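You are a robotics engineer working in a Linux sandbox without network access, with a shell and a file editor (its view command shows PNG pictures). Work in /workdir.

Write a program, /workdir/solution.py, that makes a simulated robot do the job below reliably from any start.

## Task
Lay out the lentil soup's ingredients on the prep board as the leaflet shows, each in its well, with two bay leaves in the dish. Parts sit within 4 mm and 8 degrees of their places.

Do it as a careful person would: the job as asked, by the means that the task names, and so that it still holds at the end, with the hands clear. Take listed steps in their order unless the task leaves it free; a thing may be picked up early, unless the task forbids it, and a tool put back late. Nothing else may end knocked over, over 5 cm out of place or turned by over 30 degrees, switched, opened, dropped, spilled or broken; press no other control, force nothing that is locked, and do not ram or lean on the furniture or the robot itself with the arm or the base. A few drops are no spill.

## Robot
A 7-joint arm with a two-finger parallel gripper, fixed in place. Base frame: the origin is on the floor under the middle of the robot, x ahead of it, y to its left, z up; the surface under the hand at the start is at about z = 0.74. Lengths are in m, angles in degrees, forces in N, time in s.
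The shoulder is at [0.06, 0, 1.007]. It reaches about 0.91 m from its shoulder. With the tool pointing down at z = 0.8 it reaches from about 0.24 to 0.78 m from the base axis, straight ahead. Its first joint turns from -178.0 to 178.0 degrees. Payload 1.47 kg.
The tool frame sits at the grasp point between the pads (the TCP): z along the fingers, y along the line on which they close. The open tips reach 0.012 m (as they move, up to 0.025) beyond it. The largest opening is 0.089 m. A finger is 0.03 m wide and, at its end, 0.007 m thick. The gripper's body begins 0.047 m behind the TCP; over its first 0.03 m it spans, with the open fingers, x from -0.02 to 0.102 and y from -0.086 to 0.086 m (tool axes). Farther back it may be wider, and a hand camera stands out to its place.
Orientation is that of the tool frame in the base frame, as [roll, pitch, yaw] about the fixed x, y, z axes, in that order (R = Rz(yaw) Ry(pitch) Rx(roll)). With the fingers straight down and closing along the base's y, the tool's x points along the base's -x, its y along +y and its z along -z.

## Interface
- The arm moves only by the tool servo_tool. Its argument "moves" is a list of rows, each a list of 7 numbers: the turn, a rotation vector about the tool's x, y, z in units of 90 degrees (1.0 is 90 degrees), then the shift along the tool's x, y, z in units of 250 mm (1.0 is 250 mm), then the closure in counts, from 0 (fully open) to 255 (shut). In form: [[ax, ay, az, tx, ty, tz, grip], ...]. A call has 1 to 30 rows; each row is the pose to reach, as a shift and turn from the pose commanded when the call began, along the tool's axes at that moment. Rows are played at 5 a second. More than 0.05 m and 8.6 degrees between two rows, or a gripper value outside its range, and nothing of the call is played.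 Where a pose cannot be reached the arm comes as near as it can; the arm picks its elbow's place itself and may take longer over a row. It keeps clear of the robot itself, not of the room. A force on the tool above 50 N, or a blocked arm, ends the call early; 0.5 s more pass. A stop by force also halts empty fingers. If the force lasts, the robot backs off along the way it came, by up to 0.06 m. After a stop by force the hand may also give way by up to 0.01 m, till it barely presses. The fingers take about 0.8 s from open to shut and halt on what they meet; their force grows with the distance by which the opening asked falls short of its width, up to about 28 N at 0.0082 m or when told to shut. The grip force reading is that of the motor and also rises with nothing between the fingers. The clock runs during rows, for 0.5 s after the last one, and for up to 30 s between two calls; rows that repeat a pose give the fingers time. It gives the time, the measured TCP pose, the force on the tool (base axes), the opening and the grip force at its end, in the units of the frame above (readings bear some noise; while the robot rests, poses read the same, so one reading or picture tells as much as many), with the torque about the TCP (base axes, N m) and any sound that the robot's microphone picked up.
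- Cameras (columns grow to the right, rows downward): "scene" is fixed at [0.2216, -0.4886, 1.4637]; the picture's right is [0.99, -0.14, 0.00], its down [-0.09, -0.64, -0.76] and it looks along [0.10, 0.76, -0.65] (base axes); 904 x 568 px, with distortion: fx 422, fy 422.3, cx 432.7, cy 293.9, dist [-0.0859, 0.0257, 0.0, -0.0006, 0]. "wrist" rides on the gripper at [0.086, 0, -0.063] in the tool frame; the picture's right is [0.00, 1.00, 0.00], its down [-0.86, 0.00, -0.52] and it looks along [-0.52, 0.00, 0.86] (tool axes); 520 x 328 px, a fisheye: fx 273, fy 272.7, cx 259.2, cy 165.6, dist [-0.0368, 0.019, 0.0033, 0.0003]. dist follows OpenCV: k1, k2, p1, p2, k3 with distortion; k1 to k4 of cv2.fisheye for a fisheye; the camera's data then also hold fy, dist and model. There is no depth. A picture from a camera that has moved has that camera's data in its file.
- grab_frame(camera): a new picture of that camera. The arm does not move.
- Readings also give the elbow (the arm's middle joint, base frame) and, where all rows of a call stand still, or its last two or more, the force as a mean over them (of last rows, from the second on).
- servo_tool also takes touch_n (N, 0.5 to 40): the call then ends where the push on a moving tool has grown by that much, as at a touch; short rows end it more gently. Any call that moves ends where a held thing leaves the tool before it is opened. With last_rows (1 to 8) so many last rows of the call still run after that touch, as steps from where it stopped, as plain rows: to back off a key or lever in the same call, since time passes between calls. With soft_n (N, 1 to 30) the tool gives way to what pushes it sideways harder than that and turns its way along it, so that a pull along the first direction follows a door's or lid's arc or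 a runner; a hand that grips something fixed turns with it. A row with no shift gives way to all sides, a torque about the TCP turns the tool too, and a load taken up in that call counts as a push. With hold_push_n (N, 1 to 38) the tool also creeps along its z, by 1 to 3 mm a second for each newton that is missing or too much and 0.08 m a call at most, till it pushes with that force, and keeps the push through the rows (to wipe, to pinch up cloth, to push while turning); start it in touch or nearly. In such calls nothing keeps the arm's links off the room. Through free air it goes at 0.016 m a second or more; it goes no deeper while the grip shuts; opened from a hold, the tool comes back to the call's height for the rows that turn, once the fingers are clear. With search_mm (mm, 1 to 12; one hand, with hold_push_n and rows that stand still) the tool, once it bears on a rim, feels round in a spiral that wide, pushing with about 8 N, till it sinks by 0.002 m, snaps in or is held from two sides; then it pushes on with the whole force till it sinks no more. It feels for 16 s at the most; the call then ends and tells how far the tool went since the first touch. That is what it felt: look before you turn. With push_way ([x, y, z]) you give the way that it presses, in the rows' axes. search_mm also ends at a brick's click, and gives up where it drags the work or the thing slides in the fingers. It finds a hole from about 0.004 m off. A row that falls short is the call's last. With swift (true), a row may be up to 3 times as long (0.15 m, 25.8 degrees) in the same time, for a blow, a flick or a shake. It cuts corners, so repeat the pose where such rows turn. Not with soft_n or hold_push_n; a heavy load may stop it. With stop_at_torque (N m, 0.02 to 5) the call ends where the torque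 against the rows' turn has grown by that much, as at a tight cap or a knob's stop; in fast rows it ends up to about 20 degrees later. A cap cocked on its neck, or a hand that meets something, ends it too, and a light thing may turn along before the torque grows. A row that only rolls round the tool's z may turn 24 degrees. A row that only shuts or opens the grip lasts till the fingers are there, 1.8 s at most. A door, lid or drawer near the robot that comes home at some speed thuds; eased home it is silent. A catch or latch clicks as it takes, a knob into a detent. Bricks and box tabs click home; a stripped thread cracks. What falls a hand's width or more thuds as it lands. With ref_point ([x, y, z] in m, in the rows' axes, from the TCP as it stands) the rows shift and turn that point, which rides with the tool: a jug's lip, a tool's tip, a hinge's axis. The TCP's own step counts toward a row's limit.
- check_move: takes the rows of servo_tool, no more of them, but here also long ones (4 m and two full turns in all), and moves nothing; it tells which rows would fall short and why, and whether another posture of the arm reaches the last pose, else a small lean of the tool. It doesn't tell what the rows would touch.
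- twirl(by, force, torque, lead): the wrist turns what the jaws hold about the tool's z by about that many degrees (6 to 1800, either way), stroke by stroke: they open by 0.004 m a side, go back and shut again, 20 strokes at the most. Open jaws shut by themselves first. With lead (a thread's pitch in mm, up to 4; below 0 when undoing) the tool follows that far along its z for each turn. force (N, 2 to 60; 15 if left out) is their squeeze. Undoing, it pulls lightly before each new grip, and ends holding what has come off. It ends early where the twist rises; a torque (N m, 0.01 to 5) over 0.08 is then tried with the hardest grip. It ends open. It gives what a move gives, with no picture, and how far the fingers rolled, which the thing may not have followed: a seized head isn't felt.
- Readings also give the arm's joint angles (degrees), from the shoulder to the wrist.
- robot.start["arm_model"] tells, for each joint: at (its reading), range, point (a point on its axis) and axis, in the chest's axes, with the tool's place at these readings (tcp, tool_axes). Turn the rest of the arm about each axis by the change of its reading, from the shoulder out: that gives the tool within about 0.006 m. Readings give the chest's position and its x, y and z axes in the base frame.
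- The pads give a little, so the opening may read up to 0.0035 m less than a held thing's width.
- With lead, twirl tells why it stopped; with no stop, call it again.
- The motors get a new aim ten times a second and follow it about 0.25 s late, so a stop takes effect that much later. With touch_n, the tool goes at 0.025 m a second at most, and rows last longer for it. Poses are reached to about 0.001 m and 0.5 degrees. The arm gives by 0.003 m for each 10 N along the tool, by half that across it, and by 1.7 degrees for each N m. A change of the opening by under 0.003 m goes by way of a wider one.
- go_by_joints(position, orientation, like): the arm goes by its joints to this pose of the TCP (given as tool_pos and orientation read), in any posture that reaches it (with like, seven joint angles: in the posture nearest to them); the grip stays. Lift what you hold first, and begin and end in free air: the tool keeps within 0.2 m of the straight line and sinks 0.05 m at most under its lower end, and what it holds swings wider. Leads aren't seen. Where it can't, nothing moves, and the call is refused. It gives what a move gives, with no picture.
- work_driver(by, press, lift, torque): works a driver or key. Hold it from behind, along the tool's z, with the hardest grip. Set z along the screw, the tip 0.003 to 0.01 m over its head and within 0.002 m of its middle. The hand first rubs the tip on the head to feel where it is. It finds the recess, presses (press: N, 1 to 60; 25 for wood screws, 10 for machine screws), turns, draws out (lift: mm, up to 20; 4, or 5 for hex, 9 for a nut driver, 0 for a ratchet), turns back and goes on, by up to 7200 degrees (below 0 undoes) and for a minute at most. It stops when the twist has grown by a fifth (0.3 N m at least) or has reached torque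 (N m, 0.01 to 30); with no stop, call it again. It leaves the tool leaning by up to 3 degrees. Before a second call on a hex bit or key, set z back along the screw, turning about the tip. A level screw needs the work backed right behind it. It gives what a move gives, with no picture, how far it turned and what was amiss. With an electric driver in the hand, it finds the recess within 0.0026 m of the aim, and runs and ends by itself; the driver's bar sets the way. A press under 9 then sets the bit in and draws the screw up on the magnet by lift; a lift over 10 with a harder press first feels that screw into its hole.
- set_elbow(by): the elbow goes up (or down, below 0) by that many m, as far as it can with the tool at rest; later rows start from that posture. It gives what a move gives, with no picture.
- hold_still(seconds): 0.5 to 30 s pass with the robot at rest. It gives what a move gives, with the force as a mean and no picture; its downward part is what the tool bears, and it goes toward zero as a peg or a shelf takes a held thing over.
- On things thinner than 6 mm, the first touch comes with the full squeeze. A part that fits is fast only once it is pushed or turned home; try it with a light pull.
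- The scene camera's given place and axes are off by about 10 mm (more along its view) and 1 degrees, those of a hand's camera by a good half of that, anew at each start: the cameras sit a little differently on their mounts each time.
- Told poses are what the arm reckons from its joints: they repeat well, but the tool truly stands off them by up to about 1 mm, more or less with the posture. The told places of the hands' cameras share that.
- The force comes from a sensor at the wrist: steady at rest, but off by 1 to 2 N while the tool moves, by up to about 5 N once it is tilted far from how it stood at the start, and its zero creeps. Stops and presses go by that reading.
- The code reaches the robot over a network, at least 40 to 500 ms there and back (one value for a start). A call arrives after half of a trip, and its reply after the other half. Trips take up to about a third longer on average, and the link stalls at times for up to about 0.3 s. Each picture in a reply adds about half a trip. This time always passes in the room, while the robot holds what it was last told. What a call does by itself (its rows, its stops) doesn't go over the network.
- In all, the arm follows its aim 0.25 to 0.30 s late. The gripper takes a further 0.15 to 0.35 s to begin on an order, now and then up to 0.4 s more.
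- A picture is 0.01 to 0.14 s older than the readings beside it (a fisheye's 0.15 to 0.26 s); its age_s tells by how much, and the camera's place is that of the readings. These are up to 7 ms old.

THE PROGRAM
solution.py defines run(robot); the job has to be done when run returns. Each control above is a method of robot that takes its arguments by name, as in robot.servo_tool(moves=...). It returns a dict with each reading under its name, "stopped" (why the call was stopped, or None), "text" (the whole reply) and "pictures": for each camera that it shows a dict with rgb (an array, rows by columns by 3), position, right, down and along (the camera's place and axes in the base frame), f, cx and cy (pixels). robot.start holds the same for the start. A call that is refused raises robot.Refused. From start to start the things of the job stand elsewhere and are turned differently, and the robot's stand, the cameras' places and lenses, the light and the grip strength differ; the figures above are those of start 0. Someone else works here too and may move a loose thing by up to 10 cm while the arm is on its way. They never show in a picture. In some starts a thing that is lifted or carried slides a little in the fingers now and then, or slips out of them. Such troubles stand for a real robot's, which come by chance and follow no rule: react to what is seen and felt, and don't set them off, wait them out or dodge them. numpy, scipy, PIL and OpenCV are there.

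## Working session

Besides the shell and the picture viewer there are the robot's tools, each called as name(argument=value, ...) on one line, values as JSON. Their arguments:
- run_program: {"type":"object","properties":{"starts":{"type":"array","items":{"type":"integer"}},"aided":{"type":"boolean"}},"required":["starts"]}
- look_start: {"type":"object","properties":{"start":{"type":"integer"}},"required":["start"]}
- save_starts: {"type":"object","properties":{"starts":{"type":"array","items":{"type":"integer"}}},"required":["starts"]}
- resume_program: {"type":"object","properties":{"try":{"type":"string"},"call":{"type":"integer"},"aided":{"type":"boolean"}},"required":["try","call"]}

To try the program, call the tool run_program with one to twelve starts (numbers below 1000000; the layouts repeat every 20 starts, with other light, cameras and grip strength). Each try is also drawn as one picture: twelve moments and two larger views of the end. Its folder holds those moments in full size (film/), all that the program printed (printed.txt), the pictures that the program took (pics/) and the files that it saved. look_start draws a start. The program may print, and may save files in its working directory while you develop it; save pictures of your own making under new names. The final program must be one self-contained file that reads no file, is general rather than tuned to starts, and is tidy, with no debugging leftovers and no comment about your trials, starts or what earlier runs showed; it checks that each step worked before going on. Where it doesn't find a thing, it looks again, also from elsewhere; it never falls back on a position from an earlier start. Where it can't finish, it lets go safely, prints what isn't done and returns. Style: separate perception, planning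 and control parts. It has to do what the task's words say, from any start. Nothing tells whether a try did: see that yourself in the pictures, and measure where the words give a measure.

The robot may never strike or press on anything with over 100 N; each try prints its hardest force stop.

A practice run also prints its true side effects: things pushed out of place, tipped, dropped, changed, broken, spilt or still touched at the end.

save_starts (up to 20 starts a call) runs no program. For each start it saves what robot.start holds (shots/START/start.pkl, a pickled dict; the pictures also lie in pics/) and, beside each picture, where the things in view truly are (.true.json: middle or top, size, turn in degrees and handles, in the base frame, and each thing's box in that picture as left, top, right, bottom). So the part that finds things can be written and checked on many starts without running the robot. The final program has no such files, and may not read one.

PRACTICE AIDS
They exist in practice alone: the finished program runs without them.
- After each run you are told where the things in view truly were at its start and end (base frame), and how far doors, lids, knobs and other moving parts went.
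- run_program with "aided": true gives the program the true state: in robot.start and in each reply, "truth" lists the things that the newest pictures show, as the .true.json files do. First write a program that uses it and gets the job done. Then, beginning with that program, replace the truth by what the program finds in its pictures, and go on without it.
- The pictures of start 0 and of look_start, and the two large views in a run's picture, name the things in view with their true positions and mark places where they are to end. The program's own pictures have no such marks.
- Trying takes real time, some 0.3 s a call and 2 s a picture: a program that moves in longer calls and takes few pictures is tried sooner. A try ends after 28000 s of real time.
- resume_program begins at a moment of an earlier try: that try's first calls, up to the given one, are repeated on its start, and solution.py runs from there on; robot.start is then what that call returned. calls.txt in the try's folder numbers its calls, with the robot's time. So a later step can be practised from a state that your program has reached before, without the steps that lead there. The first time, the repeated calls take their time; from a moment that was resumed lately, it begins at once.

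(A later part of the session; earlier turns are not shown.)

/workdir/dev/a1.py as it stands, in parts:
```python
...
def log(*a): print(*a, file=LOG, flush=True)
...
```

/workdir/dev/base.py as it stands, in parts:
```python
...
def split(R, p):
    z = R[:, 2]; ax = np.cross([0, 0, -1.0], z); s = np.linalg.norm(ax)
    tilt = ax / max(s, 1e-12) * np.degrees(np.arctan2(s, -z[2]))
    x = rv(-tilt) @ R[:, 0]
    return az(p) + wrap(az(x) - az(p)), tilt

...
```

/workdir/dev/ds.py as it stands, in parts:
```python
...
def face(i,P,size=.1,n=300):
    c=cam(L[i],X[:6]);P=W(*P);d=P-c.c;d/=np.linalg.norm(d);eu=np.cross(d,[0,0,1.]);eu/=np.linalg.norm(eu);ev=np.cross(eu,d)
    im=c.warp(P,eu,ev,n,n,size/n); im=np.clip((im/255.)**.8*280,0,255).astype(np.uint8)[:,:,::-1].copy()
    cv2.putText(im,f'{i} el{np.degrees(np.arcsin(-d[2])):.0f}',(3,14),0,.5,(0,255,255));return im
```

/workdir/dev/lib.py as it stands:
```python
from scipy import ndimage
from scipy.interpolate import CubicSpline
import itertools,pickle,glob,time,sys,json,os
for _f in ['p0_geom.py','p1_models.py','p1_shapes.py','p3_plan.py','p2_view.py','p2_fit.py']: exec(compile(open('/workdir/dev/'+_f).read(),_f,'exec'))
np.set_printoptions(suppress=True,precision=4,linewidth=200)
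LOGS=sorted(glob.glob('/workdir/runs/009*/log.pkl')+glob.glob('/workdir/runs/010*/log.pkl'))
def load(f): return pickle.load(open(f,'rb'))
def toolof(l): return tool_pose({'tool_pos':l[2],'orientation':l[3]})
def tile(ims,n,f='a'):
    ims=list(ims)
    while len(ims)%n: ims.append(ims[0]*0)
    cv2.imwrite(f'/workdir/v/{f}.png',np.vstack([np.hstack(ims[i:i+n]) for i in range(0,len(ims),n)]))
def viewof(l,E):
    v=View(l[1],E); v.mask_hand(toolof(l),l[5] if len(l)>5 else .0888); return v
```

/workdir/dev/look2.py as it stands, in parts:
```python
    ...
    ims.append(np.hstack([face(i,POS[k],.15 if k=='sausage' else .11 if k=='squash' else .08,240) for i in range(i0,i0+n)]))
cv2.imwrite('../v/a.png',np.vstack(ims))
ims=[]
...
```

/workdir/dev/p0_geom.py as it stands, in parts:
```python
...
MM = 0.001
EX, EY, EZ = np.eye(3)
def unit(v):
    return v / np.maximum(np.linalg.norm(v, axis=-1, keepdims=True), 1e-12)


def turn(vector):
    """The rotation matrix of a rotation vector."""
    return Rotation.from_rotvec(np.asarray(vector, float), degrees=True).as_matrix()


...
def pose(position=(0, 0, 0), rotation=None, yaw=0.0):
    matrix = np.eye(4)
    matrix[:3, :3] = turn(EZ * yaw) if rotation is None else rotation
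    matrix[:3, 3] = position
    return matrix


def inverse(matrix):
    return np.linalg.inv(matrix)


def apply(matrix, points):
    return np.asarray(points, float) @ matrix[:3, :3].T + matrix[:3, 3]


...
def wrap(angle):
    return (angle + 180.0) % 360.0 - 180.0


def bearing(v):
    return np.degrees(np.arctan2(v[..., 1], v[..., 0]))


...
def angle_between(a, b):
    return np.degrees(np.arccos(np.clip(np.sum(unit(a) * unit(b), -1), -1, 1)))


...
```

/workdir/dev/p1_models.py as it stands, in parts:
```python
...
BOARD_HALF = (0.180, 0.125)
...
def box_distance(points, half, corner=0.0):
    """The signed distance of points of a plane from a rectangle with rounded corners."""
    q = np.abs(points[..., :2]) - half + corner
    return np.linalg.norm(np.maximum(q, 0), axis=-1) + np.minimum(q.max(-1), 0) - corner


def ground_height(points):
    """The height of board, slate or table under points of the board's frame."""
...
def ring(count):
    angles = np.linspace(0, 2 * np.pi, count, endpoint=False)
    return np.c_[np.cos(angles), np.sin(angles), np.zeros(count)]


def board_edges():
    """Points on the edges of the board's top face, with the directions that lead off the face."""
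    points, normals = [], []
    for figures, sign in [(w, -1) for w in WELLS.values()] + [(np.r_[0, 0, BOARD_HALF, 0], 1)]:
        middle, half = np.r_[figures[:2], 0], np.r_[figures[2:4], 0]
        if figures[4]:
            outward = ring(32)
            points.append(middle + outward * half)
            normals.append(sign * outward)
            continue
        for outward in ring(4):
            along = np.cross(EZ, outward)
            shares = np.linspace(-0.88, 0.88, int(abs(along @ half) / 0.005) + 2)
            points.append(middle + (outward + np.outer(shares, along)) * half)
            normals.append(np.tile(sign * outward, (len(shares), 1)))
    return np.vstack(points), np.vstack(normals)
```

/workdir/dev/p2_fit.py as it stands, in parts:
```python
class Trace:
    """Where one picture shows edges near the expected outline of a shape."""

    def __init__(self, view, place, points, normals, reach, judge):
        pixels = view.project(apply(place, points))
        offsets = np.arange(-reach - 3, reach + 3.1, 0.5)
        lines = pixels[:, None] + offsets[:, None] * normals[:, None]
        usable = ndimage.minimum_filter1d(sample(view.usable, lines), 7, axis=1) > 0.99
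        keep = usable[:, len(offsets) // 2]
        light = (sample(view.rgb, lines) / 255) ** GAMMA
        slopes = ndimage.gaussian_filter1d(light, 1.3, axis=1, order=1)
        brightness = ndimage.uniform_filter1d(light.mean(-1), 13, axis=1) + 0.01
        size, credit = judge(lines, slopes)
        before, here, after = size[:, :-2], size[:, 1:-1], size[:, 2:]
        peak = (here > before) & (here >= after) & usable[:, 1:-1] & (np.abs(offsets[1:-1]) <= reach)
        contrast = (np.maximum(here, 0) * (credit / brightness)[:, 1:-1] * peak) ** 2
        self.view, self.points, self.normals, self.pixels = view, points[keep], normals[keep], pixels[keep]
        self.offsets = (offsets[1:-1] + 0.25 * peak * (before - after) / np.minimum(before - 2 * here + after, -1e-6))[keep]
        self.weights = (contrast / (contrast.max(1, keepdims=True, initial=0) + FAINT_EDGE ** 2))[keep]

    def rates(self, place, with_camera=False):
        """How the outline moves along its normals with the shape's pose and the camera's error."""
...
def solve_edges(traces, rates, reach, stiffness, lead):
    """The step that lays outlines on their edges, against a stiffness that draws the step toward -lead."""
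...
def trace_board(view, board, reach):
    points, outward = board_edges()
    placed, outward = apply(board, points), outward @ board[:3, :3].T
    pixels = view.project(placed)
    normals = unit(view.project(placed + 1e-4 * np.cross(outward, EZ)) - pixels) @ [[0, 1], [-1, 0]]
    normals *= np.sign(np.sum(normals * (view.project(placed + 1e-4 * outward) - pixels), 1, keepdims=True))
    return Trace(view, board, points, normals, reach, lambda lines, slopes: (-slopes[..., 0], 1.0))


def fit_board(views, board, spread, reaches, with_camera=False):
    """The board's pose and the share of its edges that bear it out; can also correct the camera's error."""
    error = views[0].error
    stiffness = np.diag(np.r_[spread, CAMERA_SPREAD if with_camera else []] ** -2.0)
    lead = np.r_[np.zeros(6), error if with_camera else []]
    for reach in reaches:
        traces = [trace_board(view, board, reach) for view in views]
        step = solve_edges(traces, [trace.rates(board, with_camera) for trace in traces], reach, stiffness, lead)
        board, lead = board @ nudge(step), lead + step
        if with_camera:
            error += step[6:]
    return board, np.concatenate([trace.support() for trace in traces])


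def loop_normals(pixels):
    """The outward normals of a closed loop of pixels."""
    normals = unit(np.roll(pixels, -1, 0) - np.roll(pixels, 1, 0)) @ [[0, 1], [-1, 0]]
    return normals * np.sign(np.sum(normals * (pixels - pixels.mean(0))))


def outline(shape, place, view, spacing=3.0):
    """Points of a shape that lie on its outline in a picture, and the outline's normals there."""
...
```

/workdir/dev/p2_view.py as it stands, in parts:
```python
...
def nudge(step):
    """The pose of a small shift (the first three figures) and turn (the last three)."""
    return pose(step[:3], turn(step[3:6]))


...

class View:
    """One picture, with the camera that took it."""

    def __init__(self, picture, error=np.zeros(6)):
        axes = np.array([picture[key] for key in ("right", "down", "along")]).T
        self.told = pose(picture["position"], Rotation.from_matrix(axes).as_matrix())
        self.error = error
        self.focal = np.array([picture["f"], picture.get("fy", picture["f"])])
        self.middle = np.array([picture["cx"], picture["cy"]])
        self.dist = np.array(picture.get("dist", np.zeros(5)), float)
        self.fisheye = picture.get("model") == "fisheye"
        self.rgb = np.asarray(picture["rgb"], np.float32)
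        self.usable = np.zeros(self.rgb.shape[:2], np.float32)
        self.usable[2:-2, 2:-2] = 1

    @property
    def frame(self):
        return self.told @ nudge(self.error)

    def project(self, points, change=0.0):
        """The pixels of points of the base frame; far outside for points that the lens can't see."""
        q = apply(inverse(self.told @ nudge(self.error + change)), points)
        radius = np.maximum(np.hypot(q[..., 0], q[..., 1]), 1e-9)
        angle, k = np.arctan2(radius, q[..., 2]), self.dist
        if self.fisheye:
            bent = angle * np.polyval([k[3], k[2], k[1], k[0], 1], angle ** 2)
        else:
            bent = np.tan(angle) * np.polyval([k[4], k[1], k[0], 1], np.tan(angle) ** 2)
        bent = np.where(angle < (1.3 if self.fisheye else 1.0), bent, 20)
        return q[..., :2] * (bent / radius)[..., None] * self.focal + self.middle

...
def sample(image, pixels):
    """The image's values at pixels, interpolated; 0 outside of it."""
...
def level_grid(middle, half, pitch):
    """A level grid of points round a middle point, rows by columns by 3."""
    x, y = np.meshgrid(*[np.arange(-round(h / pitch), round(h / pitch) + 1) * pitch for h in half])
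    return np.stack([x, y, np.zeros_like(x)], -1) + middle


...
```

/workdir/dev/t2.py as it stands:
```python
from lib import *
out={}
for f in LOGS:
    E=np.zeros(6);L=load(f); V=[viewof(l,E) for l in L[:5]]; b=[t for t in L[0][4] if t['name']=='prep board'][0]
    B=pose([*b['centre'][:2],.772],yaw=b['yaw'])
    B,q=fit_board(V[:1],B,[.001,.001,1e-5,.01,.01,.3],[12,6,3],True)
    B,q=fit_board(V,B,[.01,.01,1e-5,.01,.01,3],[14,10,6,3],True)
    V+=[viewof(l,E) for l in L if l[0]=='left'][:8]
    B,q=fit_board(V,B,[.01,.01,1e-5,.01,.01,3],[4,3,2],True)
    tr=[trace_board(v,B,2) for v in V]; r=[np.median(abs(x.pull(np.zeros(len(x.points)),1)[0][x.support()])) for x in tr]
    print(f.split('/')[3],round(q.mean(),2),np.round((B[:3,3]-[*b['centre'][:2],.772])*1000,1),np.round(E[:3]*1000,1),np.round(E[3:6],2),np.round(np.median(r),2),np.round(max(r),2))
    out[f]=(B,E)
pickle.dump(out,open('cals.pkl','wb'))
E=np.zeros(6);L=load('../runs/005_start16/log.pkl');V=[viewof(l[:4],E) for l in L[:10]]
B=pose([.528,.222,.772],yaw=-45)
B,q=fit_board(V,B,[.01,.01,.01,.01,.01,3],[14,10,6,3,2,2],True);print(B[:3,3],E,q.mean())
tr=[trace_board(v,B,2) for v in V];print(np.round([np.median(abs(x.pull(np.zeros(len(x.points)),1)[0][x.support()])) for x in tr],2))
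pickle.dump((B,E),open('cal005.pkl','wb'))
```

View /workdir/v/a.png

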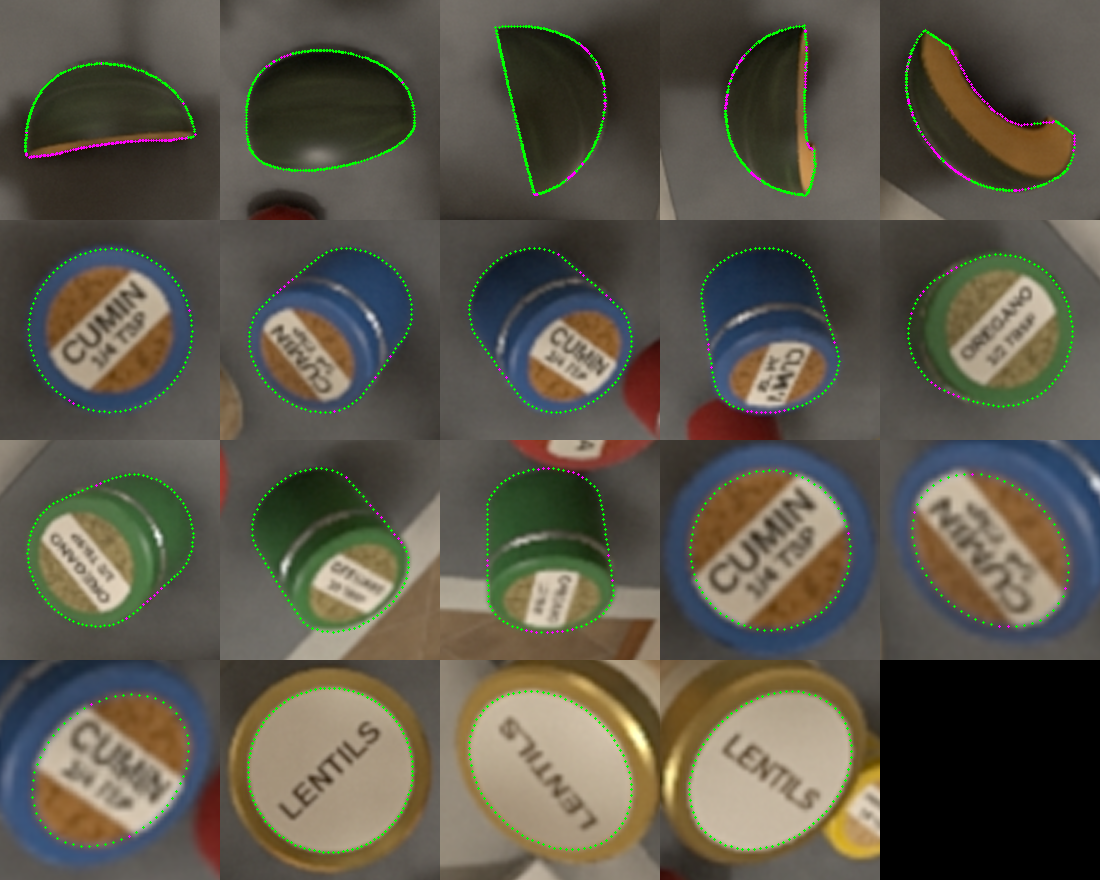

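```bash
cd /workdir/dev; cat > p1_shapes.py <<'E'


class Shape:
    """A thing's skin: a grid of points in mm whose rows are closed loops, with a paint for each point.

    Overlapping runs of rows make convex pieces.  A label is a disc (radius, height) on the top face.
    """

    def __init__(self, grid, paints, run=None, label=None):
        self.grid = grid = grid * MM
        run = run or len(grid)
        self.pieces = [grid[first:first + run].reshape(-1, 3) for first in range(0, len(grid) - run + 1, run // 2)]
        self.label = label and lathe([label], 40)[0] * MM
        self.low, self.high = grid.min((0, 1)), grid.max((0, 1))
        beside = np.roll(grid, -1, 1)
        middles = ((grid + beside)[1:] + (grid + beside)[:-1]).reshape(-1, 3) / 4
        facets = np.cross(beside[1:] - grid[:-1], beside[:-1] - grid[1:]).reshape(-1, 3) / 2
        areas = np.linalg.norm(facets, axis=1)
        chosen = np.random.default_rng(0).permutation(np.searchsorted(
            np.cumsum(areas), (np.arange(SKIN_SPOTS) + 0.5) * areas.sum() / SKIN_SPOTS))
        self.spots, self.spot_area = middles[chosen], areas.sum() / SKIN_SPOTS
        self.normals = unit(facets[chosen]) * np.sign(np.sum(facets * middles))
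        self.spot_paints = np.broadcast_to(paints, grid.shape[:2])[1:].ravel()[chosen]
        self.paints = sorted(set(self.spot_paints) - {ANY})


SKIN_SPOTS = 600
ANY = "any"


def lathe(profile, count=47):
    """The grid of a body turned about z, from rows of (radius, height)."""
    profile = np.array(profile, float)
    return profile[:, None, :1] * ring(count) + profile[:, None, 1:] * EZ


def smooth(rows, count):
    """A smooth curve through the rows."""
    return CubicSpline(np.linspace(0, 1, len(rows)), rows)(np.linspace(0, 1, count))


def turned(*rows, label=None):
    """A body turned about z, from rows of (radius, height, the paint that leads up to them)."""
    profile, paints = [rows[0][:2]], [rows[0][2]]
    for before, row in zip(rows, rows[1:]):
        count = int(np.hypot(row[0] - before[0], row[1] - before[1]) / 4) + 1
        profile += list(np.linspace(before[:2], row[:2], count + 1)[1:])
        paints += [row[2]] * count
    return Shape(lathe(profile), np.array(paints)[:, None], label=label)


def tin(paint):
    return turned((0, -19, ANY), (19, -19, ANY), (19.8, -18, paint), (19.8, 18, paint), (18.7, 19, paint),
                  (15, 19, paint), (0, 19, ANY), label=(14.9, 19))


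def bulb(profile, paint):
    return Shape(lathe(smooth(profile, 31)), paint)


def potato():
    """A lumpy body whose radius is a polynomial of the direction."""
    angles = np.linspace(0, np.pi, 31)
    way = lathe(np.c_[np.sin(angles), -np.cos(angles)])
    powers = [p for p in itertools.product(range(5), repeat=3) if sum(p) in (3, 4)]
    terms = (1.0, -3.0, -2.2, 2.4, -3.9, 4.3, 0.6, -0.7, 0.1, 2.9, -0.3, 1.6, -3.0, 0.3, 1.4, 0.0, -2.1, 4.8, 0.2,
             -4.7, 5.1, 0.1, -0.3, 0.2, 4.6)
    return Shape(way * (21 + sum(t * np.prod(way ** p, -1) for t, p in zip(terms, powers)))[..., None], "potato")


def sausage():
    """Bent, with the tied tip toward -x and the outer side toward +y."""
    stations = [(0, -58.5), (7.9, -57), (11.6, -53), *[(13.8, x) for x in range(-44, 52, 10)],
                (13.6, 57), (10.3, 60), (0, 61)]
    grid = lathe(stations, 23)[..., [2, 0, 1]]
    angle, radius = grid[..., 0] / 290, 290 + grid[..., 1]
    return Shape(np.dstack([radius * np.sin(angle), radius * np.cos(angle) - 287.3, grid[..., 2]]), "sausage", 4)


def squash():
    """A wedge of a hollow fruit along x, lying on one cut face, with the other toward -y."""
    steps, angles = np.linspace(0, np.pi, 25), np.radians(np.linspace(0, 78, 11))
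    x, arc = -41.3 * np.cos(steps), np.c_[np.cos(angles), 0.97 * np.sin(angles)]
    outer = (smooth([49.7, 46.6, 41.5, 40.3, 44.8], 25) * np.sin(steps))[:, None, None] * arc
    inner = 21 * np.sqrt(np.maximum(1 - (x / 26) ** 2, 0))[:, None, None] * arc[::-2]
    faces = [np.linspace(a, b, 5, axis=1)[:, 1:-1] for a, b in ((outer[:, -1], inner[:, 0]), (inner[:, -1], outer[:, 0]))]
    loops = np.concatenate([outer, faces[0], inner, faces[1]], 1) + (-20.7, -20)
    paints = ["rind"] * 10 + ["flesh"] * 4 + [ANY] * 5 + ["flesh"] * 4
    return Shape(np.dstack([np.broadcast_to(x[:, None], loops.shape[:2]), loops]), paints, 5)


def leaf():
    """Flat, with the stalk toward -x."""
    half = smooth([1.0, 7.0, 9.8, 10.3, 9.1, 5.6, 0.7], 25)[:, None]
    loops = np.broadcast_arrays(np.linspace(-30, 30, 25)[:, None], half * ring(16)[:, 0], 0.6 * ring(16)[:, 1])
    return Shape(np.dstack(loops), "leaf")


SHAPES = {
    "jar": turned((0, -43, ANY), (25, -43, ANY), (28, -40, "lentils"), (28, 24, "lentils"), (28, 31, ANY),
                  (27.8, 41.5, "gold"), (26.4, 42.8, "gold"), (22, 42.8, "gold"), (0, 42.8, "paper"), label=(22, 42.8)),
    "coriander": tin("yellow"),
    "cumin": tin("blue"),
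    "oregano": tin("green"),
    "paprika": tin("red"),
    "tomato": bulb([(0, -21), (12.5, -21.3), (23, -14), (25.9, -1), (21.6, 12), (11.5, 19.5), (0, 20.8)], "tomato"),
    "onion": bulb([(0, -21.5), (11.5, -20), (19.7, -11.5), (24.7, 0), (22.4, 12.7), (12.5, 21.2), (0, 22.5)], "onion"),
    "potato": potato(),
    "squash": squash(),
    "sausage": sausage(),
    "dish": turned((0, -14.5, ANY), (32, -14.5, ANY), (34, -10, "china"), (46.7, 12, "china"), (46.7, 13.6, "china"),
                   (44, 13.6, "china"), (33, -10.5, "china"), (0, -10.5, "china")),
    "leaf": leaf()}
E
sed -i 's/^    return np.vstack(points), np.vstack(normals)$/    return np.vstack(points) - EZ * 0.5 * MM, np.vstack(normals)/' p1_models.py
sed -i 's/L\[:5\]\]/L[:5]]/' t2.py; python t2.py >/dev/null
cat >> lib.py <<'E'
KIND={'lentil jar':'jar','salad tomato':'tomato','pearl onion':'onion','baby potato':'potato','squash quarter':'squash','sausage link':'sausage','herb dish':'dish','fresh bay leaf':'leaf','cumin tin':'cumin','coriander tin':'coriander','oregano tin':'oregano','paprika tin':'paprika'}
def truepose(t,B):
    k=KIND[t['name']];c=np.array(t['centre'],float)
    if k=='onion': c[2]-=.0045
    if k=='leaf' and t['tilt']>60: return pose(c,B[:3,:3]@turn(EY*-t['tilt']))
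    return pose(c,yaw=t['yaw'])
def crop(v,pix,ok,n=220,text=''):
    c=(pix.min(0)+pix.max(0))/2;s=n/(np.ptp(pix,axis=0).max()*1.25+6)
    im=cv2.warpAffine(v.rgb,np.array([[s,0,n/2-s*c[0]],[0,s,n/2-s*c[1]]]),(n,n),flags=cv2.INTER_CUBIC);im=(np.clip(im/230,0,1)**.8*255).astype(np.uint8)[:,:,::-1].copy()
    for p,o in zip((pix-c)*s+n/2,ok): cv2.circle(im,tuple(np.round(p).astype(int)),1,(0,255,0) if o else (255,0,255),-1)
    cv2.putText(im,text,(2,12),0,.4,(0,255,255))
    return im
E
cat > col.py <<'E'
from lib import *
import collections
C=load('cals.pkl');D=collections.defaultdict(list)
for ri,f in enumerate(LOGS):
    L=load(f);B,E=C[f];v=viewof(L[0],E)
    g=level_grid(np.zeros(3),(.22,.165),.004).reshape(-1,3);d=box_distance(g,BOARD_HALF)
    def med(p): px=v.project(apply(B,p));return np.median(sample(v.rgb,px)[sample(v.usable,px)>.99],0)
    slate=med(g[d>.015]-EZ*.02);wood=med(g[(d<-.005)&(ground_height(g)==0)])
    print(f.split('/')[3],slate.round(),wood.round(),np.log(wood/slate).round(2))
    for l in L:
        v=viewof(l,E);eye=v.frame[:3,3];im=cv2.GaussianBlur(v.rgb,(0,0),.7)
        def add(name,px):
            ok=sample(v.usable,px)>.99
            if ok.sum()>5: D[name].append(np.c_[sample(im,px)[ok],np.tile(np.r_[slate,wood,ri],(ok.sum(),1))][:40])
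        if l[0]=='init':
            p=np.random.permutation(g);dd=box_distance(p,BOARD_HALF);add('slate',v.project(apply(B,p[dd>.015]-EZ*.02)));add('wood',v.project(apply(B,p[(dd<-.01)&(ground_height(p)==0)])));add('well',v.project(apply(B,p[(dd<-.01)&(ground_height(p)<0)])))
        for t in l[4]:
            if t['name'] not in KIND or (t['tilt']>8 and 'leaf' not in t['name']) or (l[0]=='over' and 'leaf' in t['name']): continue
            k=KIND[t['name']]
            if l[0] not in('init','end') and not (l[6] and l[6][:-1]==t['name']): continue
            P=truepose(t,B);sh=SHAPES[k];p=apply(P,sh.spots);n=sh.normals@P[:3,:3].T
            if np.linalg.norm(P[:3,3]-eye)>.33: continue
            vis=(np.sum(n*unit(eye-p),1)>.5)&(p[:,2]>(.781 if k=='leaf' and t['tilt']>60 else .773 if k!='leaf' and k!='dish' and abs(apply(inverse(B),P[:3,3])[0])<.18 else 0))
            if k=='leaf': vis&=abs(sh.spots[:,1])<.005
            if k=='dish' and l[0]=='end': continue
            for pa in sh.paints: add(pa+('D' if k=='leaf' and t['tilt']<60 else ''),v.project(p[vis&(sh.spot_paints==pa)]))
D={k:np.vstack(x) for k,x in D.items()};pickle.dump(D,open('cols.pkl','wb'))
E
python col.py; cat > col2.py <<'E'
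from lib import *
import matplotlib; matplotlib.use('Agg'); import matplotlib.pyplot as plt
D=load('cols.pkl');fig,ax=plt.subplots(1,2,figsize=(18,10))
for k,x in D.items():
    x=x[np.random.permutation(len(x))[:500]];c=np.log(x[:,:3]+4)-np.log(x[:,3:6]+4);a,b,l=c[:,0]-c[:,1],c[:,1]-c[:,2],c.mean(1)
    for A,(p,q) in zip(ax,((a,b),(b,l))): A.plot(p,q,'.',ms=2,color=plt.cm.tab20(list(D).index(k)%20));A.text(np.median(p),np.median(q),k,fontsize=12)
plt.tight_layout();plt.savefig('../v/a.png',dpi=85)
E
python col2.py
```

```text
009_start1 [85. 84. 77.] [176. 141.  88.] [0.73 0.53 0.13]
009_start10 [71. 71. 67.] [150. 122.  77.] [0.75 0.53 0.14]
009_start2 [77. 73. 67.] [162. 125.  76.] [0.74 0.53 0.13]
009_start3 [77. 76. 77.] [163. 129.  89.] [0.75 0.53 0.14]
009_start5 [86. 82. 75.] [178. 138.  85.] [0.73 0.52 0.12]
009_start7 [73. 74. 72.] [155. 126.  82.] [0.75 0.52 0.13]
010_start104 [84. 80. 78.] [172. 135.  88.] [0.72 0.52 0.13]
010_start106 [85. 83. 81.] [176. 139.  92.] [0.73 0.52 0.12]
010_start108 [75. 72. 67.] [162. 126.  77.] [0.77 0.56 0.15]
010_start109 [61. 62. 60.] [130. 105.  69.] [0.75 0.53 0.13]
010_start111 [62. 59. 59.] [133. 104.  67.] [0.77 0.56 0.14]
010_start112 [69. 66. 62.] [151. 116.  72.] [0.78 0.56 0.16]
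010_start113 [98. 90. 81.] [199. 150.  91.] [0.71 0.51 0.12]
010_start114 [77. 76. 72.] [164. 130.  83.] [0.76 0.54 0.14]
010_start115 [77. 78. 76.] [161. 131.  86.] [0.74 0.52 0.13]
010_start117 [81. 75. 72.] [168. 128.  82.] [0.73 0.53 0.14]
010_start118 [71. 67. 63.] [151. 115.  72.] [0.76 0.54 0.13]
010_start119 [77. 76. 69.] [156. 125.  77.] [0.71 0.5  0.11]Traceback (most recent call last):
  File "/workdir/dev/col2.py", line 2, in <module>
    import matplotlib; matplotlib.use('Agg'); import matplotlib.pyplot as plt
    ^^^^^^^^^^^^^^^^^
ModuleNotFoundError: No module named 'matplotlib'
```

View /workdir/v/a.png

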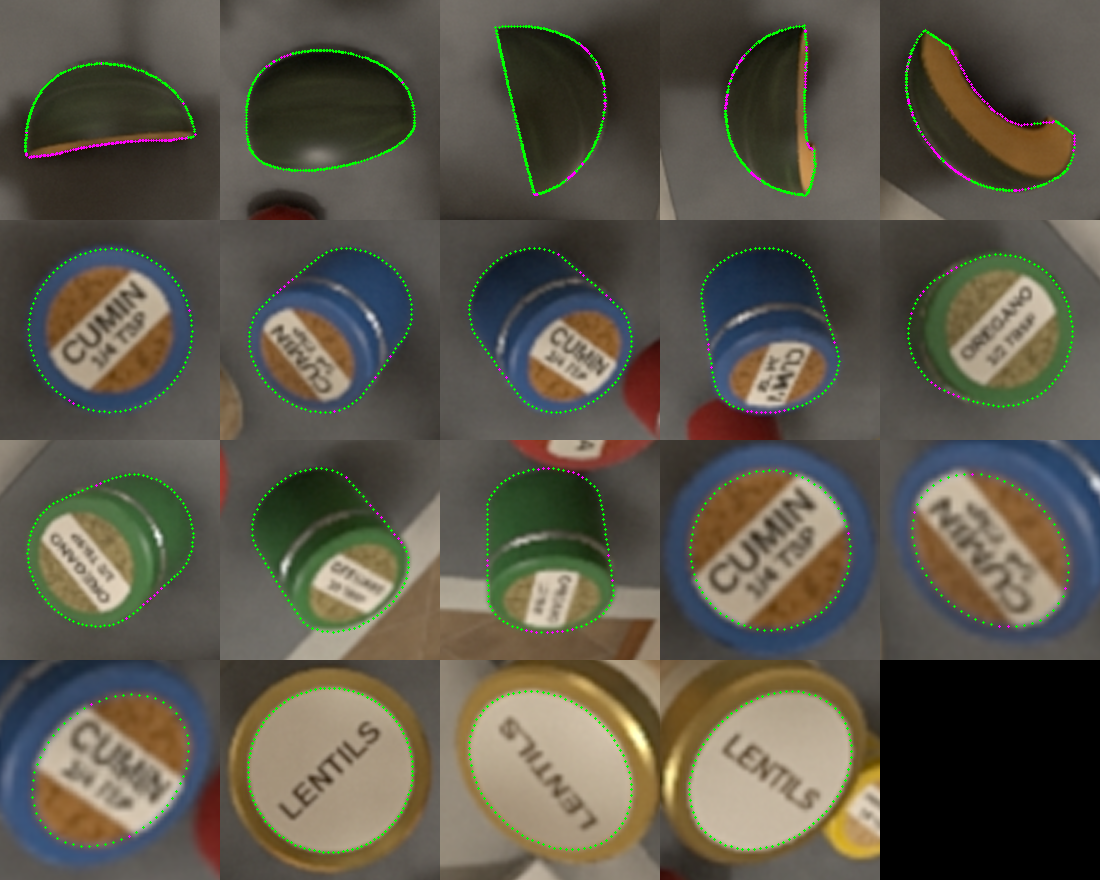

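```bash
cd /workdir/dev; cat > col2.py <<'E'
from lib import *
D=load('cols.pkl');im=np.full((900,1600,3),255,np.uint8);T=[]
for i,(k,x) in enumerate(D.items()):
    c=np.log(x[:,:3]+4)-np.log(x[:,3:6]+4);F=np.c_[c[:,0]-c[:,1],c[:,1]-c[:,2],c.mean(1)]
    print(k.ljust(8),len(x),np.round(np.percentile(F,[10,50,90],axis=0).T,2).tolist())
    col=tuple(int(z) for z in cv2.cvtColor(np.uint8([[[i*67%180,255,140+110*(i%2)]]]),cv2.COLOR_HSV2BGR)[0,0])
    F=F[np.random.permutation(len(x))[:900]]
    for p in (np.c_[330+F[:,0]*400,680-F[:,1]*450],np.c_[1150+F[:,1]*300,400-F[:,2]*300]):
        for q in p: cv2.circle(im,tuple(q.astype(int)),1,col,-1)
        T.append((k,tuple(np.median(p,0).astype(int))))
for k,p in T: cv2.putText(im,k,p,0,.55,(0,0,0),2)
cv2.imwrite('../v/a.png',im)
E
python col2.py
```

```text
slate    3600 [[-0.01, -0.0, 0.01], [-0.02, -0.0, 0.02], [-0.14, 0.02, 0.17]]
wood     3600 [[0.18, 0.21, 0.25], [0.33, 0.39, 0.45], [0.18, 0.47, 0.63]]
well     3600 [[0.2, 0.26, 0.31], [0.27, 0.4, 0.56], [-0.54, 0.03, 0.35]]
sausage  3280 [[0.62, 0.83, 0.96], [0.25, 0.52, 0.76], [-1.03, -0.58, -0.06]]
flesh    617 [[0.26, 0.33, 0.36], [0.63, 0.71, 0.77], [-0.04, 0.24, 0.37]]
rind     3360 [[-0.12, -0.04, 0.07], [0.26, 0.35, 0.52], [-1.31, -0.99, -0.62]]
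potato   9600 [[0.65, 0.75, 0.84], [0.17, 0.27, 0.38], [-1.04, -0.61, -0.06]]
onion    3600 [[0.15, 0.21, 0.27], [0.23, 0.32, 0.42], [-0.49, 0.04, 0.68]]
tomato   4160 [[0.89, 1.19, 1.37], [0.22, 0.4, 0.59], [-1.27, -0.83, -0.35]]
gold     2152 [[0.1, 0.22, 0.31], [0.24, 0.6, 0.91], [-0.65, -0.07, 0.48]]
paper    3585 [[0.03, 0.08, 0.11], [0.06, 0.13, 0.19], [-0.24, 0.33, 0.97]]
green    3395 [[-0.52, -0.37, -0.18], [0.26, 0.57, 0.75], [-1.12, -0.45, 0.03]]
blue     3743 [[-0.38, -0.21, -0.03], [-0.47, -0.36, -0.19], [-0.9, -0.25, 0.2]]
yellow   3613 [[0.18, 0.25, 0.3], [0.68, 1.19, 1.75], [-0.86, -0.27, 0.42]]
china    2880 [[0.01, 0.03, 0.05], [0.01, 0.04, 0.07], [0.17, 0.52, 0.89]]
leaf     908 [[0.05, 0.1, 0.18], [0.12, 0.31, 0.37], [-0.7, -0.41, -0.03]]
red      720 [[0.63, 0.91, 1.03], [0.04, 0.08, 0.14], [-0.46, -0.23, -0.08]]
leafD    3401 [[0.03, 0.04, 0.06], [0.14, 0.2, 0.23], [0.04, 0.38, 0.55]]
lentils  219 [[0.15, 0.27, 0.29], [0.25, 0.43, 0.49], [-0.22, -0.05, 0.22]]
```

View /workdir/v/a.png

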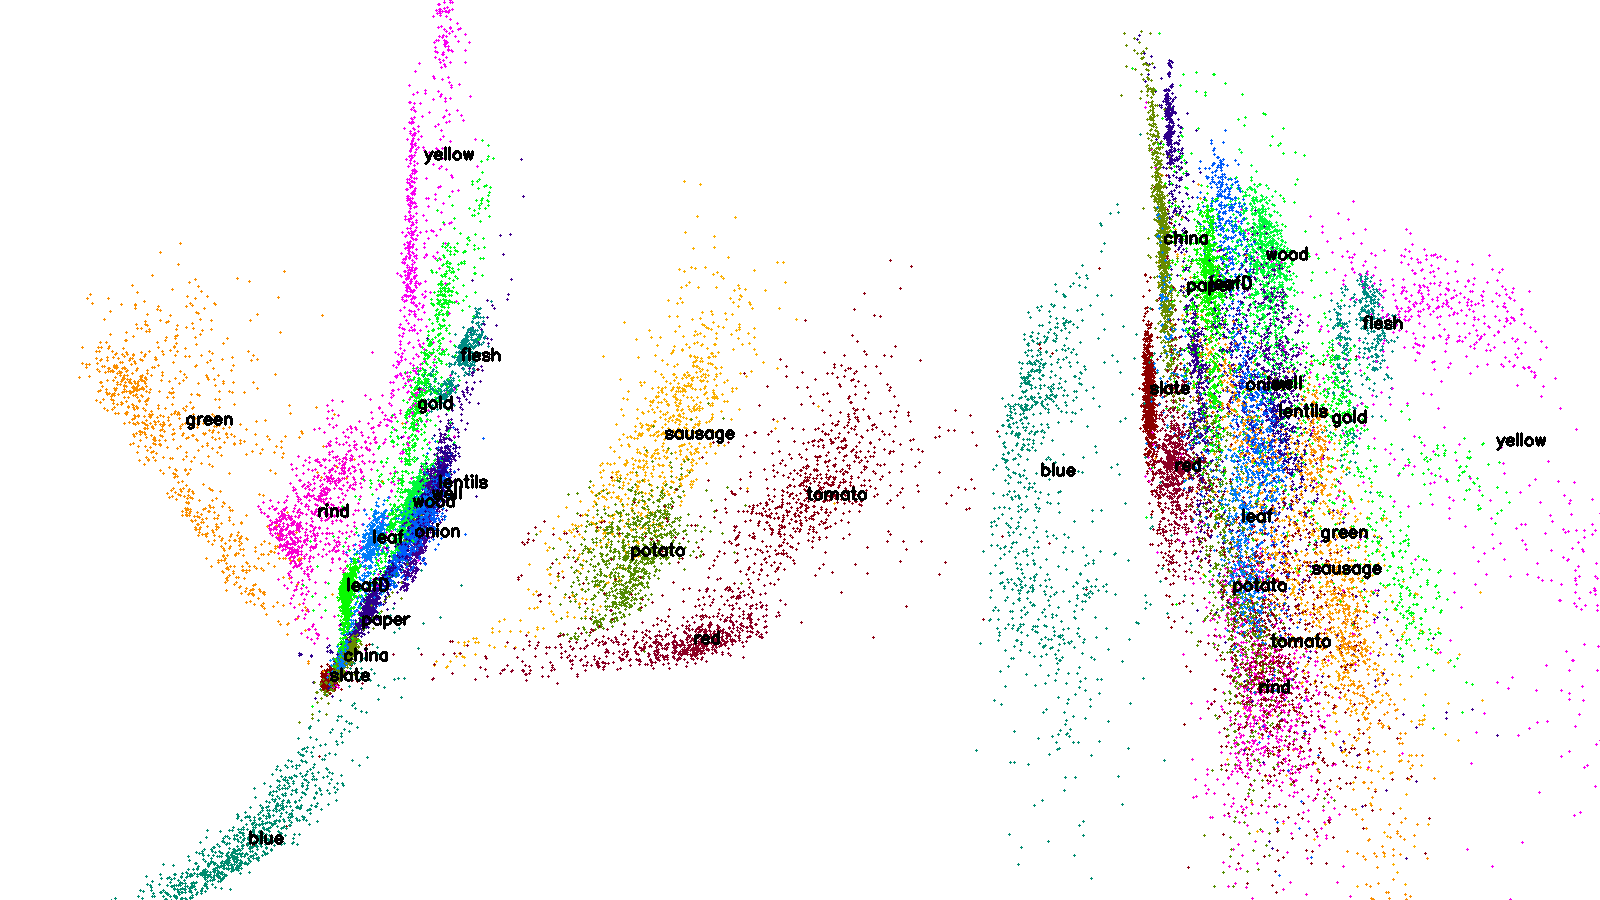

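```bash
cd /workdir/dev; cat >> p1_shapes.py <<'E'

# Paints as ranges of hue (degrees), saturation and lightness, with the slate as the neutral grey.
PAINTS = {
    "blue": ((-145, -90), (0.22, 2.0), (-3, 1)),
    "red": ((0, 10), (0.50, 1.25), (-3, 1)),
    "tomato": ((9, 27), (0.90, 2.0), (-3, 1)),
    "potato": ((10, 31), (0.60, 1.0), (-3, 1)),
    "sausage": ((19, 44), (0.62, 1.45), (-3, 1)),
    "onion": ((46, 63), (0.22, 0.55), (-0.8, 2)),
    "lentils": ((48, 66), (0.22, 0.65), (-1.0, 1)),
    "wood": ((45, 68), (0.40, 0.95), (-1.2, 1)),
    "flesh": ((61, 70), (0.66, 1.2), (-1.0, 1)),
    "gold": ((66, 77), (0.52, 1.4), (-1.2, 2)),
    "yellow": ((71, 87), (0.70, 3.0), (-2, 2)),
    "leaf": ((69, 90), (0.17, 0.45), (-1.0, 1)),
    "rind": ((80, 118), (0.20, 0.70), (-3, -0.45)),
    "green": ((112, 138), (0.32, 1.3), (-3, 1)),
    "paper": ((45, 70), (0.07, 0.22), (-0.3, 2)),
    "china": ((-180, 180), (0.0, 0.09), (0.25, 2))}
E
python - <<'E'
s=open('p1_shapes.py').read()
s=s.replace('''SHAPES = {''','''def rack():
    """The block with two slots that the leaves stand in."""
    corners = np.array([(-1, -1), (1, -1), (1, 1), (-1, 1), (-1, -1)]) * (42, 22)
    loop = np.vstack([np.linspace(a, b, 6, endpoint=False) for a, b in zip(corners, corners[1:])])
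    rows = [(1, z) for z in np.linspace(-13, 13, 5)] + [(scale, 13) for scale in (0.75, 0.5, 0.25, 0)]
    return Shape(np.array([np.c_[loop * scale, np.full(len(loop), z)] for scale, z in [(0, -13)] + rows]), "wood")


SHAPES = {''').replace('''    "leaf": leaf()}''','''    "leaf": leaf(),
    "rack": rack()}''')
s=s.replace('''        self.paints = sorted(set(self.spot_paints) - {ANY})''','''        self.paints = tuple(sorted(set(self.spot_paints) - {ANY}))''')
s=s.replace('''self.label = label and lathe([label], 40)[0] * MM''','''self.label = label and (lathe([label[:2]], 40)[0] * MM, label[2])''').replace('label=(14.9, 19)','label=(14.9, 19, paint)').replace('label=(22, 42.8)','label=(22, 42.8, "gold")').replace('A label is a disc (radius, height) on the top face.','A label is a disc on the top face: radius, height and the paint round it.')
open('p1_shapes.py','w').write(s)
s=open('p2_view.py').read()
s=s.replace('''class View:
    """One picture, with the camera that took it."""

    def __init__(self, picture, error=np.zeros(6)):''','''class Camera:
    """What is learnt about a camera: the error of its told place, and how it shows the slate's grey."""

    def __init__(self):
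        self.error, self.grey = np.zeros(6), np.full(3, 75.0)


class View:
    """One picture, with the camera that took it."""

    def __init__(self, picture, camera):''').replace('        self.error = error\n','        self.camera, self.maps = camera, {}\n').replace('self.error + change','self.camera.error + change')
s=s.replace('''    def frame(self):
        return self.told @ nudge(self.error)
''','''    def eye(self):
        return apply(self.told, self.camera.error[:3])

    @functools.cached_property
    def colours(self):
        """Hue, saturation and lightness of each pixel."""
        logs = np.log((cv2.GaussianBlur(self.rgb, (0, 0), 0.7) + 4) / (self.camera.grey + 4).astype(np.float32))
        a, b = logs[..., 0] - logs[..., 1], logs[..., 1] - logs[..., 2]
        return np.degrees(np.arctan2(b, a)), np.hypot(a, b), logs.mean(-1)

    def likeness(self, *paints):
        """How much each pixel looks like one of these paints, from 0 to 1."""
        if paints not in self.maps and len(paints) > 1:
            self.maps[paints] = np.max([self.likeness(paint) for paint in paints], axis=0)
        elif paints not in self.maps:
            hue, saturation, lightness = (np.maximum(np.maximum(low - value, value - high), 0)
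                                          for value, (low, high) in zip(self.colours, PAINTS[paints[0]]))
            off = (np.radians(hue) * self.colours[1]) ** 2 + saturation ** 2 + (lightness / 5) ** 2
            self.maps[paints] = 1 / (1 + (off / 0.035 ** 2) ** 2)
        return self.maps[paints]
''')
open('p2_view.py','w').write(s)
s=open('p2_fit.py').read()
s=s.replace('error = views[0].error','error = views[0].camera.error')
s=s.replace('''lambda lines, slopes: (-slopes[..., 0], 1.0))''','''None)''')
s=s.replace('def __init__(self, view, place, points, normals, reach, judge):','def __init__(self, view, place, points, normals, reach, paints):')
s=s.replace('''        size, credit = judge(lines, slopes)
''','''        if paints:
            inner, outer = (sample(view.likeness(*paints), lines + side * normals[:, None]) for side in (-2, 2))
            size, credit = np.linalg.norm(slopes, axis=-1), (0.1 + 0.9 * inner) * (1 - 0.7 * outer)
        else:
            size, credit = -slopes[..., 0], 1.0
''')
s+='''

def trace_shape(shape, place, view, reach, hidden):
    """The traces of a shape's outline and label in a picture, without the points that other things hide."""
    points, normals = outline(shape, place, view)
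    lines = [(points, normals, shape.paints)]
    if shape.label and angle_between(place[:3, 2], view.eye - apply(place, shape.label[0][0])) < 65:
        points, paint = shape.label
        lines.append((points, -loop_normals(view.project(apply(place, points))), (paint,)))
    free = [~hidden(apply(place, points), view.eye) for points, _, _ in lines]
    return [Trace(view, place, points[ok], normals[ok], reach, paints) for (points, normals, paints), ok in zip(lines, free)]


def paint_scores(shape, places, views, count=SKIN_SPOTS, floor=-np.inf):
    """For each pose, the share of the skin that shows its paints, and the share of its surroundings that does."""
    spots = np.einsum("nij,kj->nki", places[:, :3, :3], shape.spots[:count]) + places[:, None, :3, 3]
    normals = np.einsum("nij,kj->nki", places[:, :3, :3], shape.normals[:count])
    paints, sums = shape.spot_paints[:count], np.zeros((4, len(places)))
    for view in views:
        toward = unit(view.eye - spots)
        facing = np.sum(normals * toward, -1)
        pixels = view.project(spots)
        seen = sample(view.usable, pixels) * (spots[..., 2] > floor)
        like = np.full(facing.shape, 0.6)
        for paint in shape.paints:
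            like[:, paints == paint] = sample(view.likeness(paint), pixels[:, paints == paint])
        weights = np.maximum(facing, 0) * seen
        rims = np.where(np.abs(facing) < 0.3, seen, 0) if shape.high[2] > 0.002 else seen * (np.abs(shape.normals[:count, 2]) < 0.99)
        outward = normals if shape.high[2] > 0.002 else np.einsum("nij,kj->nki", places[:, :3, :3], unit(shape.normals[:count] * [1, 1, 0]))
        beside = sample(view.likeness(*shape.paints), view.project(spots + 0.004 * outward))
        sums += [np.sum(weights * like, 1), weights.sum(1), np.sum(rims * beside, 1), rims.sum(1)]
    return sums[0] / (sums[1] + 0.01 * count), sums[2] / (sums[3] + 1)


def scatter(places, spread, count, random):
    """Copies of poses, shifted and turned at random about the base's axes."""
    copies = np.repeat(places, count, 0)
    steps = random.normal(size=(len(copies), 6)) * spread
    copies[:, :3, :3] = turn(steps[:, 3:]) @ copies[:, :3, :3]
    copies[:, :3, 3] += steps[:, :3]
    return copies


def search_pose(shape, views, seeds, spread, floor=-np.inf):
    """The pose near one of the seeds at which the shape's paints match the pictures best, and its score."""
    random, places = np.random.default_rng(0), np.array(seeds)
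    for scale, keep, copies, count in ((1, 12, 20, 150), (0.6, 8, 20, 300), (0.35, 4, 25, 300), (0.2, 1, 0, 600)):
        own, beside = paint_scores(shape, places, views, count, floor)
        order = np.argsort(beside - own)[:keep]
        places = np.vstack([places[order], scatter(places[order], np.multiply(spread, scale), copies, random)])
    return places[0], (own - beside)[order[0]]


Fit = collections.namedtuple("Fit", "place support paint points")


def fit_shape(shape, views, place, spread, hidden, axes=np.eye(3), reaches=(5, 3, 2)):
    """Lays a shape's outline on the edges in the pictures; the spread is along and about the given axes."""
    into = np.kron(np.eye(2), place[:3, :3].T @ axes)
    stiffness, lead = into @ np.diag(np.array(spread, float) ** -2) @ into.T, np.zeros(6)
    for reach in reaches:
        traces = [trace for view in views for trace in trace_shape(shape, place, view, reach, hidden)]
        step = solve_edges(traces, [trace.rates(place) for trace in traces], reach, stiffness, lead)
        place, lead = place @ nudge(step), lead + step
    support = np.concatenate([trace.support() for trace in traces])
    return Fit(place, support.sum() / (len(support) + 3), paint_scores(shape, place[None], views)[0][0], len(support))


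def paint_peaks(shape, views, grid, pitch, count):
    """Points of a level grid round which the pictures show the shape's paints, the clearest first."""
    size, sums = np.sort(shape.high - shape.low)[1] / pitch, np.zeros((2,) + grid.shape[:2])
    for view in views:
        pixels = view.project(grid)
        weights = sample(view.usable, pixels) * np.maximum(unit(view.eye - grid)[..., 2], 0) ** 4
        sums += [weights * sample(view.likeness(*shape.paints), pixels), weights]
    like = sums[0] / (sums[1] + 0.02)
    blobs = ndimage.gaussian_filter(like, size / 3) - ndimage.gaussian_filter(like, size)
    peaks = (blobs == ndimage.maximum_filter(blobs, int(size) | 1)) & (blobs > 0.04)
    return grid[peaks][np.argsort(-blobs[peaks])[:count]]
'''
open('p2_fit.py','w').write(s)
s=open('lib.py').read()
s=s.replace('import itertools','import functools,collections,itertools')
s+='''
def learn_grey(v,B):
    g=level_grid(np.zeros(3),(.22,.165),.004).reshape(-1,3);px=v.project(apply(B,g[box_distance(g,BOARD_HALF)>.015]-EZ*.02))
    v.camera.grey=np.median(sample(v.rgb,px)[sample(v.usable,px)>.99],0)
def hider(B):
    def hidden(p,eye):
        q=apply(inverse(B),p[:,None]+unit(eye-p)[:,None]*np.array([.002,.004,.007,.011,.016,.024])[:,None])
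        return np.any(q[...,2]<ground_height(q)-.001,1)
    return hidden
def dataset(f):
    L=load(f);B,E=load('/workdir/dev/cals.pkl')[f];learn_grey(viewof(L[0],E),B);return L,B,E
def show(sh,P,v,hid,text='',n=200):
    T=trace_shape(sh,P,v,2,hid);px=np.vstack([t.pixels for t in T])
    return crop(v,px,np.concatenate([t.support() for t in T]),n,text) if len(px)>3 else np.zeros((n,n,3),np.uint8)
'''
open('lib.py','w').write(s)
s=open('t2.py').read().replace('E=np.zeros(6)','E=Camera()').replace('E[:3]','E.error[:3]').replace('E[3:6]','E.error[3:6]')
open('t2.py','w').write(s)
E
python t2.py | tail -2
cat > t4.py <<'E'
from lib import *
ims=[]
for f in LOGS[int(sys.argv[1]):int(sys.argv[2])]:
    L,B,E=dataset(f);V=[viewof(L[i],E) for i in (0,2,4)];hid=hider(B);row=[];t0=time.time()
    for k,sh in SHAPES.items():
        if k=='leaf': continue
        g=apply(B,level_grid(EZ*(-.02-sh.low[2]),(.45,.18),.004));res=[]
        for p in paint_peaks(sh,V,g,.004,5):
            vs=sorted(V,key=lambda v:np.linalg.norm(v.eye-p))[:1]
            seeds=scatter(np.array([pose(p,yaw=y) for y in range(0,360,15)]),[.006,.006,0,0,0,0],10,np.random.default_rng(1))
            P,sc=search_pose(sh,vs,seeds,[.004,.004,0,0,0,10])
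            F=fit_shape(sh,vs,P,[.005,.005,.0003,.3,.3,10],hid);res.append((F.support*F.paint,sc,F,vs[0]))
        res.sort(key=lambda r:-r[0]);n=2 if k=='potato' else 1
        for q,sc,F,v in res[:n]:
            tr=[t for t in L[0][4]+L[2][4]+L[4][4] if KIND.get(t['name'])==k] or [{'centre':apply(B,[.39,-.115,0]),'yaw':-45}];t=min(tr,key=lambda t:np.linalg.norm(F.place[:3,3]-t['centre']))
            row.append(f"{k[:3]} {q:.2f}/{res[n][0] if len(res)>n else 0:.2f} {np.linalg.norm(F.place[:2,3]-t['centre'][:2])*1000:.1f}"+(f" y{wrap(bearing(F.place[:3,0])-t['yaw']):.0f}" if k in('potato','squash','sausage','rack') else ''))
            ims.append(show(sh,F.place,v,hid,f'{sc:.2f} {F.support:.2f} {F.paint:.2f}',120))
    print(round(time.time()-t0),'|'.join(row))
tile(ims,13)
E
python t4.py 0 8
```

```text
[0.5286 0.2223 0.7715] <lib.Camera object at 0x7fc6b27e7d80> 0.998466929478756
[0.09 0.12 0.18 0.09 0.1  0.14 0.12 0.1  0.13 0.09]
5 jar 0.12/0.12 338.7|cor 0.67/0.09 1.3|cum 0.65/0.00 1.2|ore 0.61/0.07 1.7|pap 0.58/0.10 1.1|tom 0.76/0.09 0.5|oni 0.86/0.31 0.4|pot 0.77/0.12 0.4 y-171|pot 0.65/0.12 0.4 y-170|squ 0.69/0.04 0.3 y-0|sau 0.31/0.16 30.1 y5|dis 0.19/0.18 307.4|rac 0.61/0.42 570.3 y-0
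5 jar 0.08/0.04 272.7|cor 0.66/0.09 1.4|cum 0.66/0.00 1.4|ore 0.50/0.09 2.2|pap 0.55/0.08 2.0|tom 0.76/0.09 1.0|oni 0.89/0.33 1.0|pot 0.84/0.10 0.8 y2|pot 0.67/0.10 0.5 y5|squ 0.70/0.03 1.8 y1|sau 0.29/0.16 23.6 y5|dis 0.14/0.12 75.5|rac 0.40/0.28 1.7 y-180
5 jar 0.09/0.03 258.2|cor 0.68/0.07 1.3|cum 0.62/0.00 1.5|ore 0.60/0.08 0.6|pap 0.63/0.12 0.4|tom 0.75/0.10 0.2|oni 0.86/0.30 0.5|pot 0.81/0.08 0.6 y1|pot 0.71/0.08 0.8 y3|squ 0.72/0.03 0.6 y-0|sau 0.28/0.13 30.0 y6|dis 0.20/0.09 18.7|rac 0.68/0.58 329.9 y-179
5 jar 0.16/0.03 269.2|cor 0.69/0.09 1.6|cum 0.64/0.00 1.2|ore 0.60/0.06 1.4|pap 0.62/0.11 1.1|tom 0.76/0.14 0.9|oni 0.87/0.32 0.9|pot 0.81/0.12 0.1 y0|pot 0.73/0.12 1.7 y-175|squ 0.65/0.03 1.5 y0|sau 0.31/0.23 22.7 y5|dis 0.21/0.18 13.4|rac 0.68/0.47 328.7 y-0
5 jar 0.16/0.03 261.0|cor 0.66/0.13 1.4|cum 0.62/0.00 1.2|ore 0.70/0.08 1.9|pap 0.62/0.09 1.2|tom 0.75/0.10 0.5|oni 0.87/0.35 0.6|pot 0.84/0.11 1.0 y1|pot 0.75/0.11 0.6 y-172|squ 0.72/0.03 0.4 y-0|sau 0.23/0.18 29.5 y3|dis 0.24/0.22 508.6|rac 0.62/0.42 570.6 y-1
5 jar 0.11/0.03 258.2|cor 0.67/0.10 0.8|cum 0.64/0.00 1.1|ore 0.61/0.07 1.1|pap 0.62/0.10 1.0|tom 0.79/0.20 2.4|oni 0.89/0.30 2.9|pot 0.84/0.09 1.2 y0|pot 0.66/0.09 2.2 y-172|squ 0.68/0.03 3.7 y1|sau 0.25/0.15 28.8 y7|dis 0.19/0.18 15.0|rac 0.40/0.28 2.4 y180
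5 jar 0.20/0.03 272.0|cor 0.66/0.08 1.1|cum 0.62/0.00 1.0|ore 0.54/0.06 1.9|pap 0.58/0.13 1.1|tom 0.76/0.12 0.7|oni 0.87/0.30 1.2|pot 0.82/0.16 0.4 y0|pot 0.63/0.16 0.6 y6|squ 0.66/0.02 0.8 y-0|sau 0.23/0.18 26.4 y176|dis 0.18/0.16 15.5|rac 0.51/0.37 568.8 y-0
5 jar 0.15/0.03 268.9|cor 0.72/0.13 0.5|cum 0.63/0.00 0.4|ore 0.70/0.06 0.8|pap 0.62/0.10 0.3|tom 0.78/0.14 0.4|oni 0.87/0.36 0.1|pot 0.83/0.09 0.6 y-170|pot 0.71/0.09 0.9 y-174|squ 0.69/0.03 0.2 y0|sau 0.29/0.19 26.9 y-6|dis 0.13/0.09 14.5|rac 0.63/0.24 570.3 y180
```

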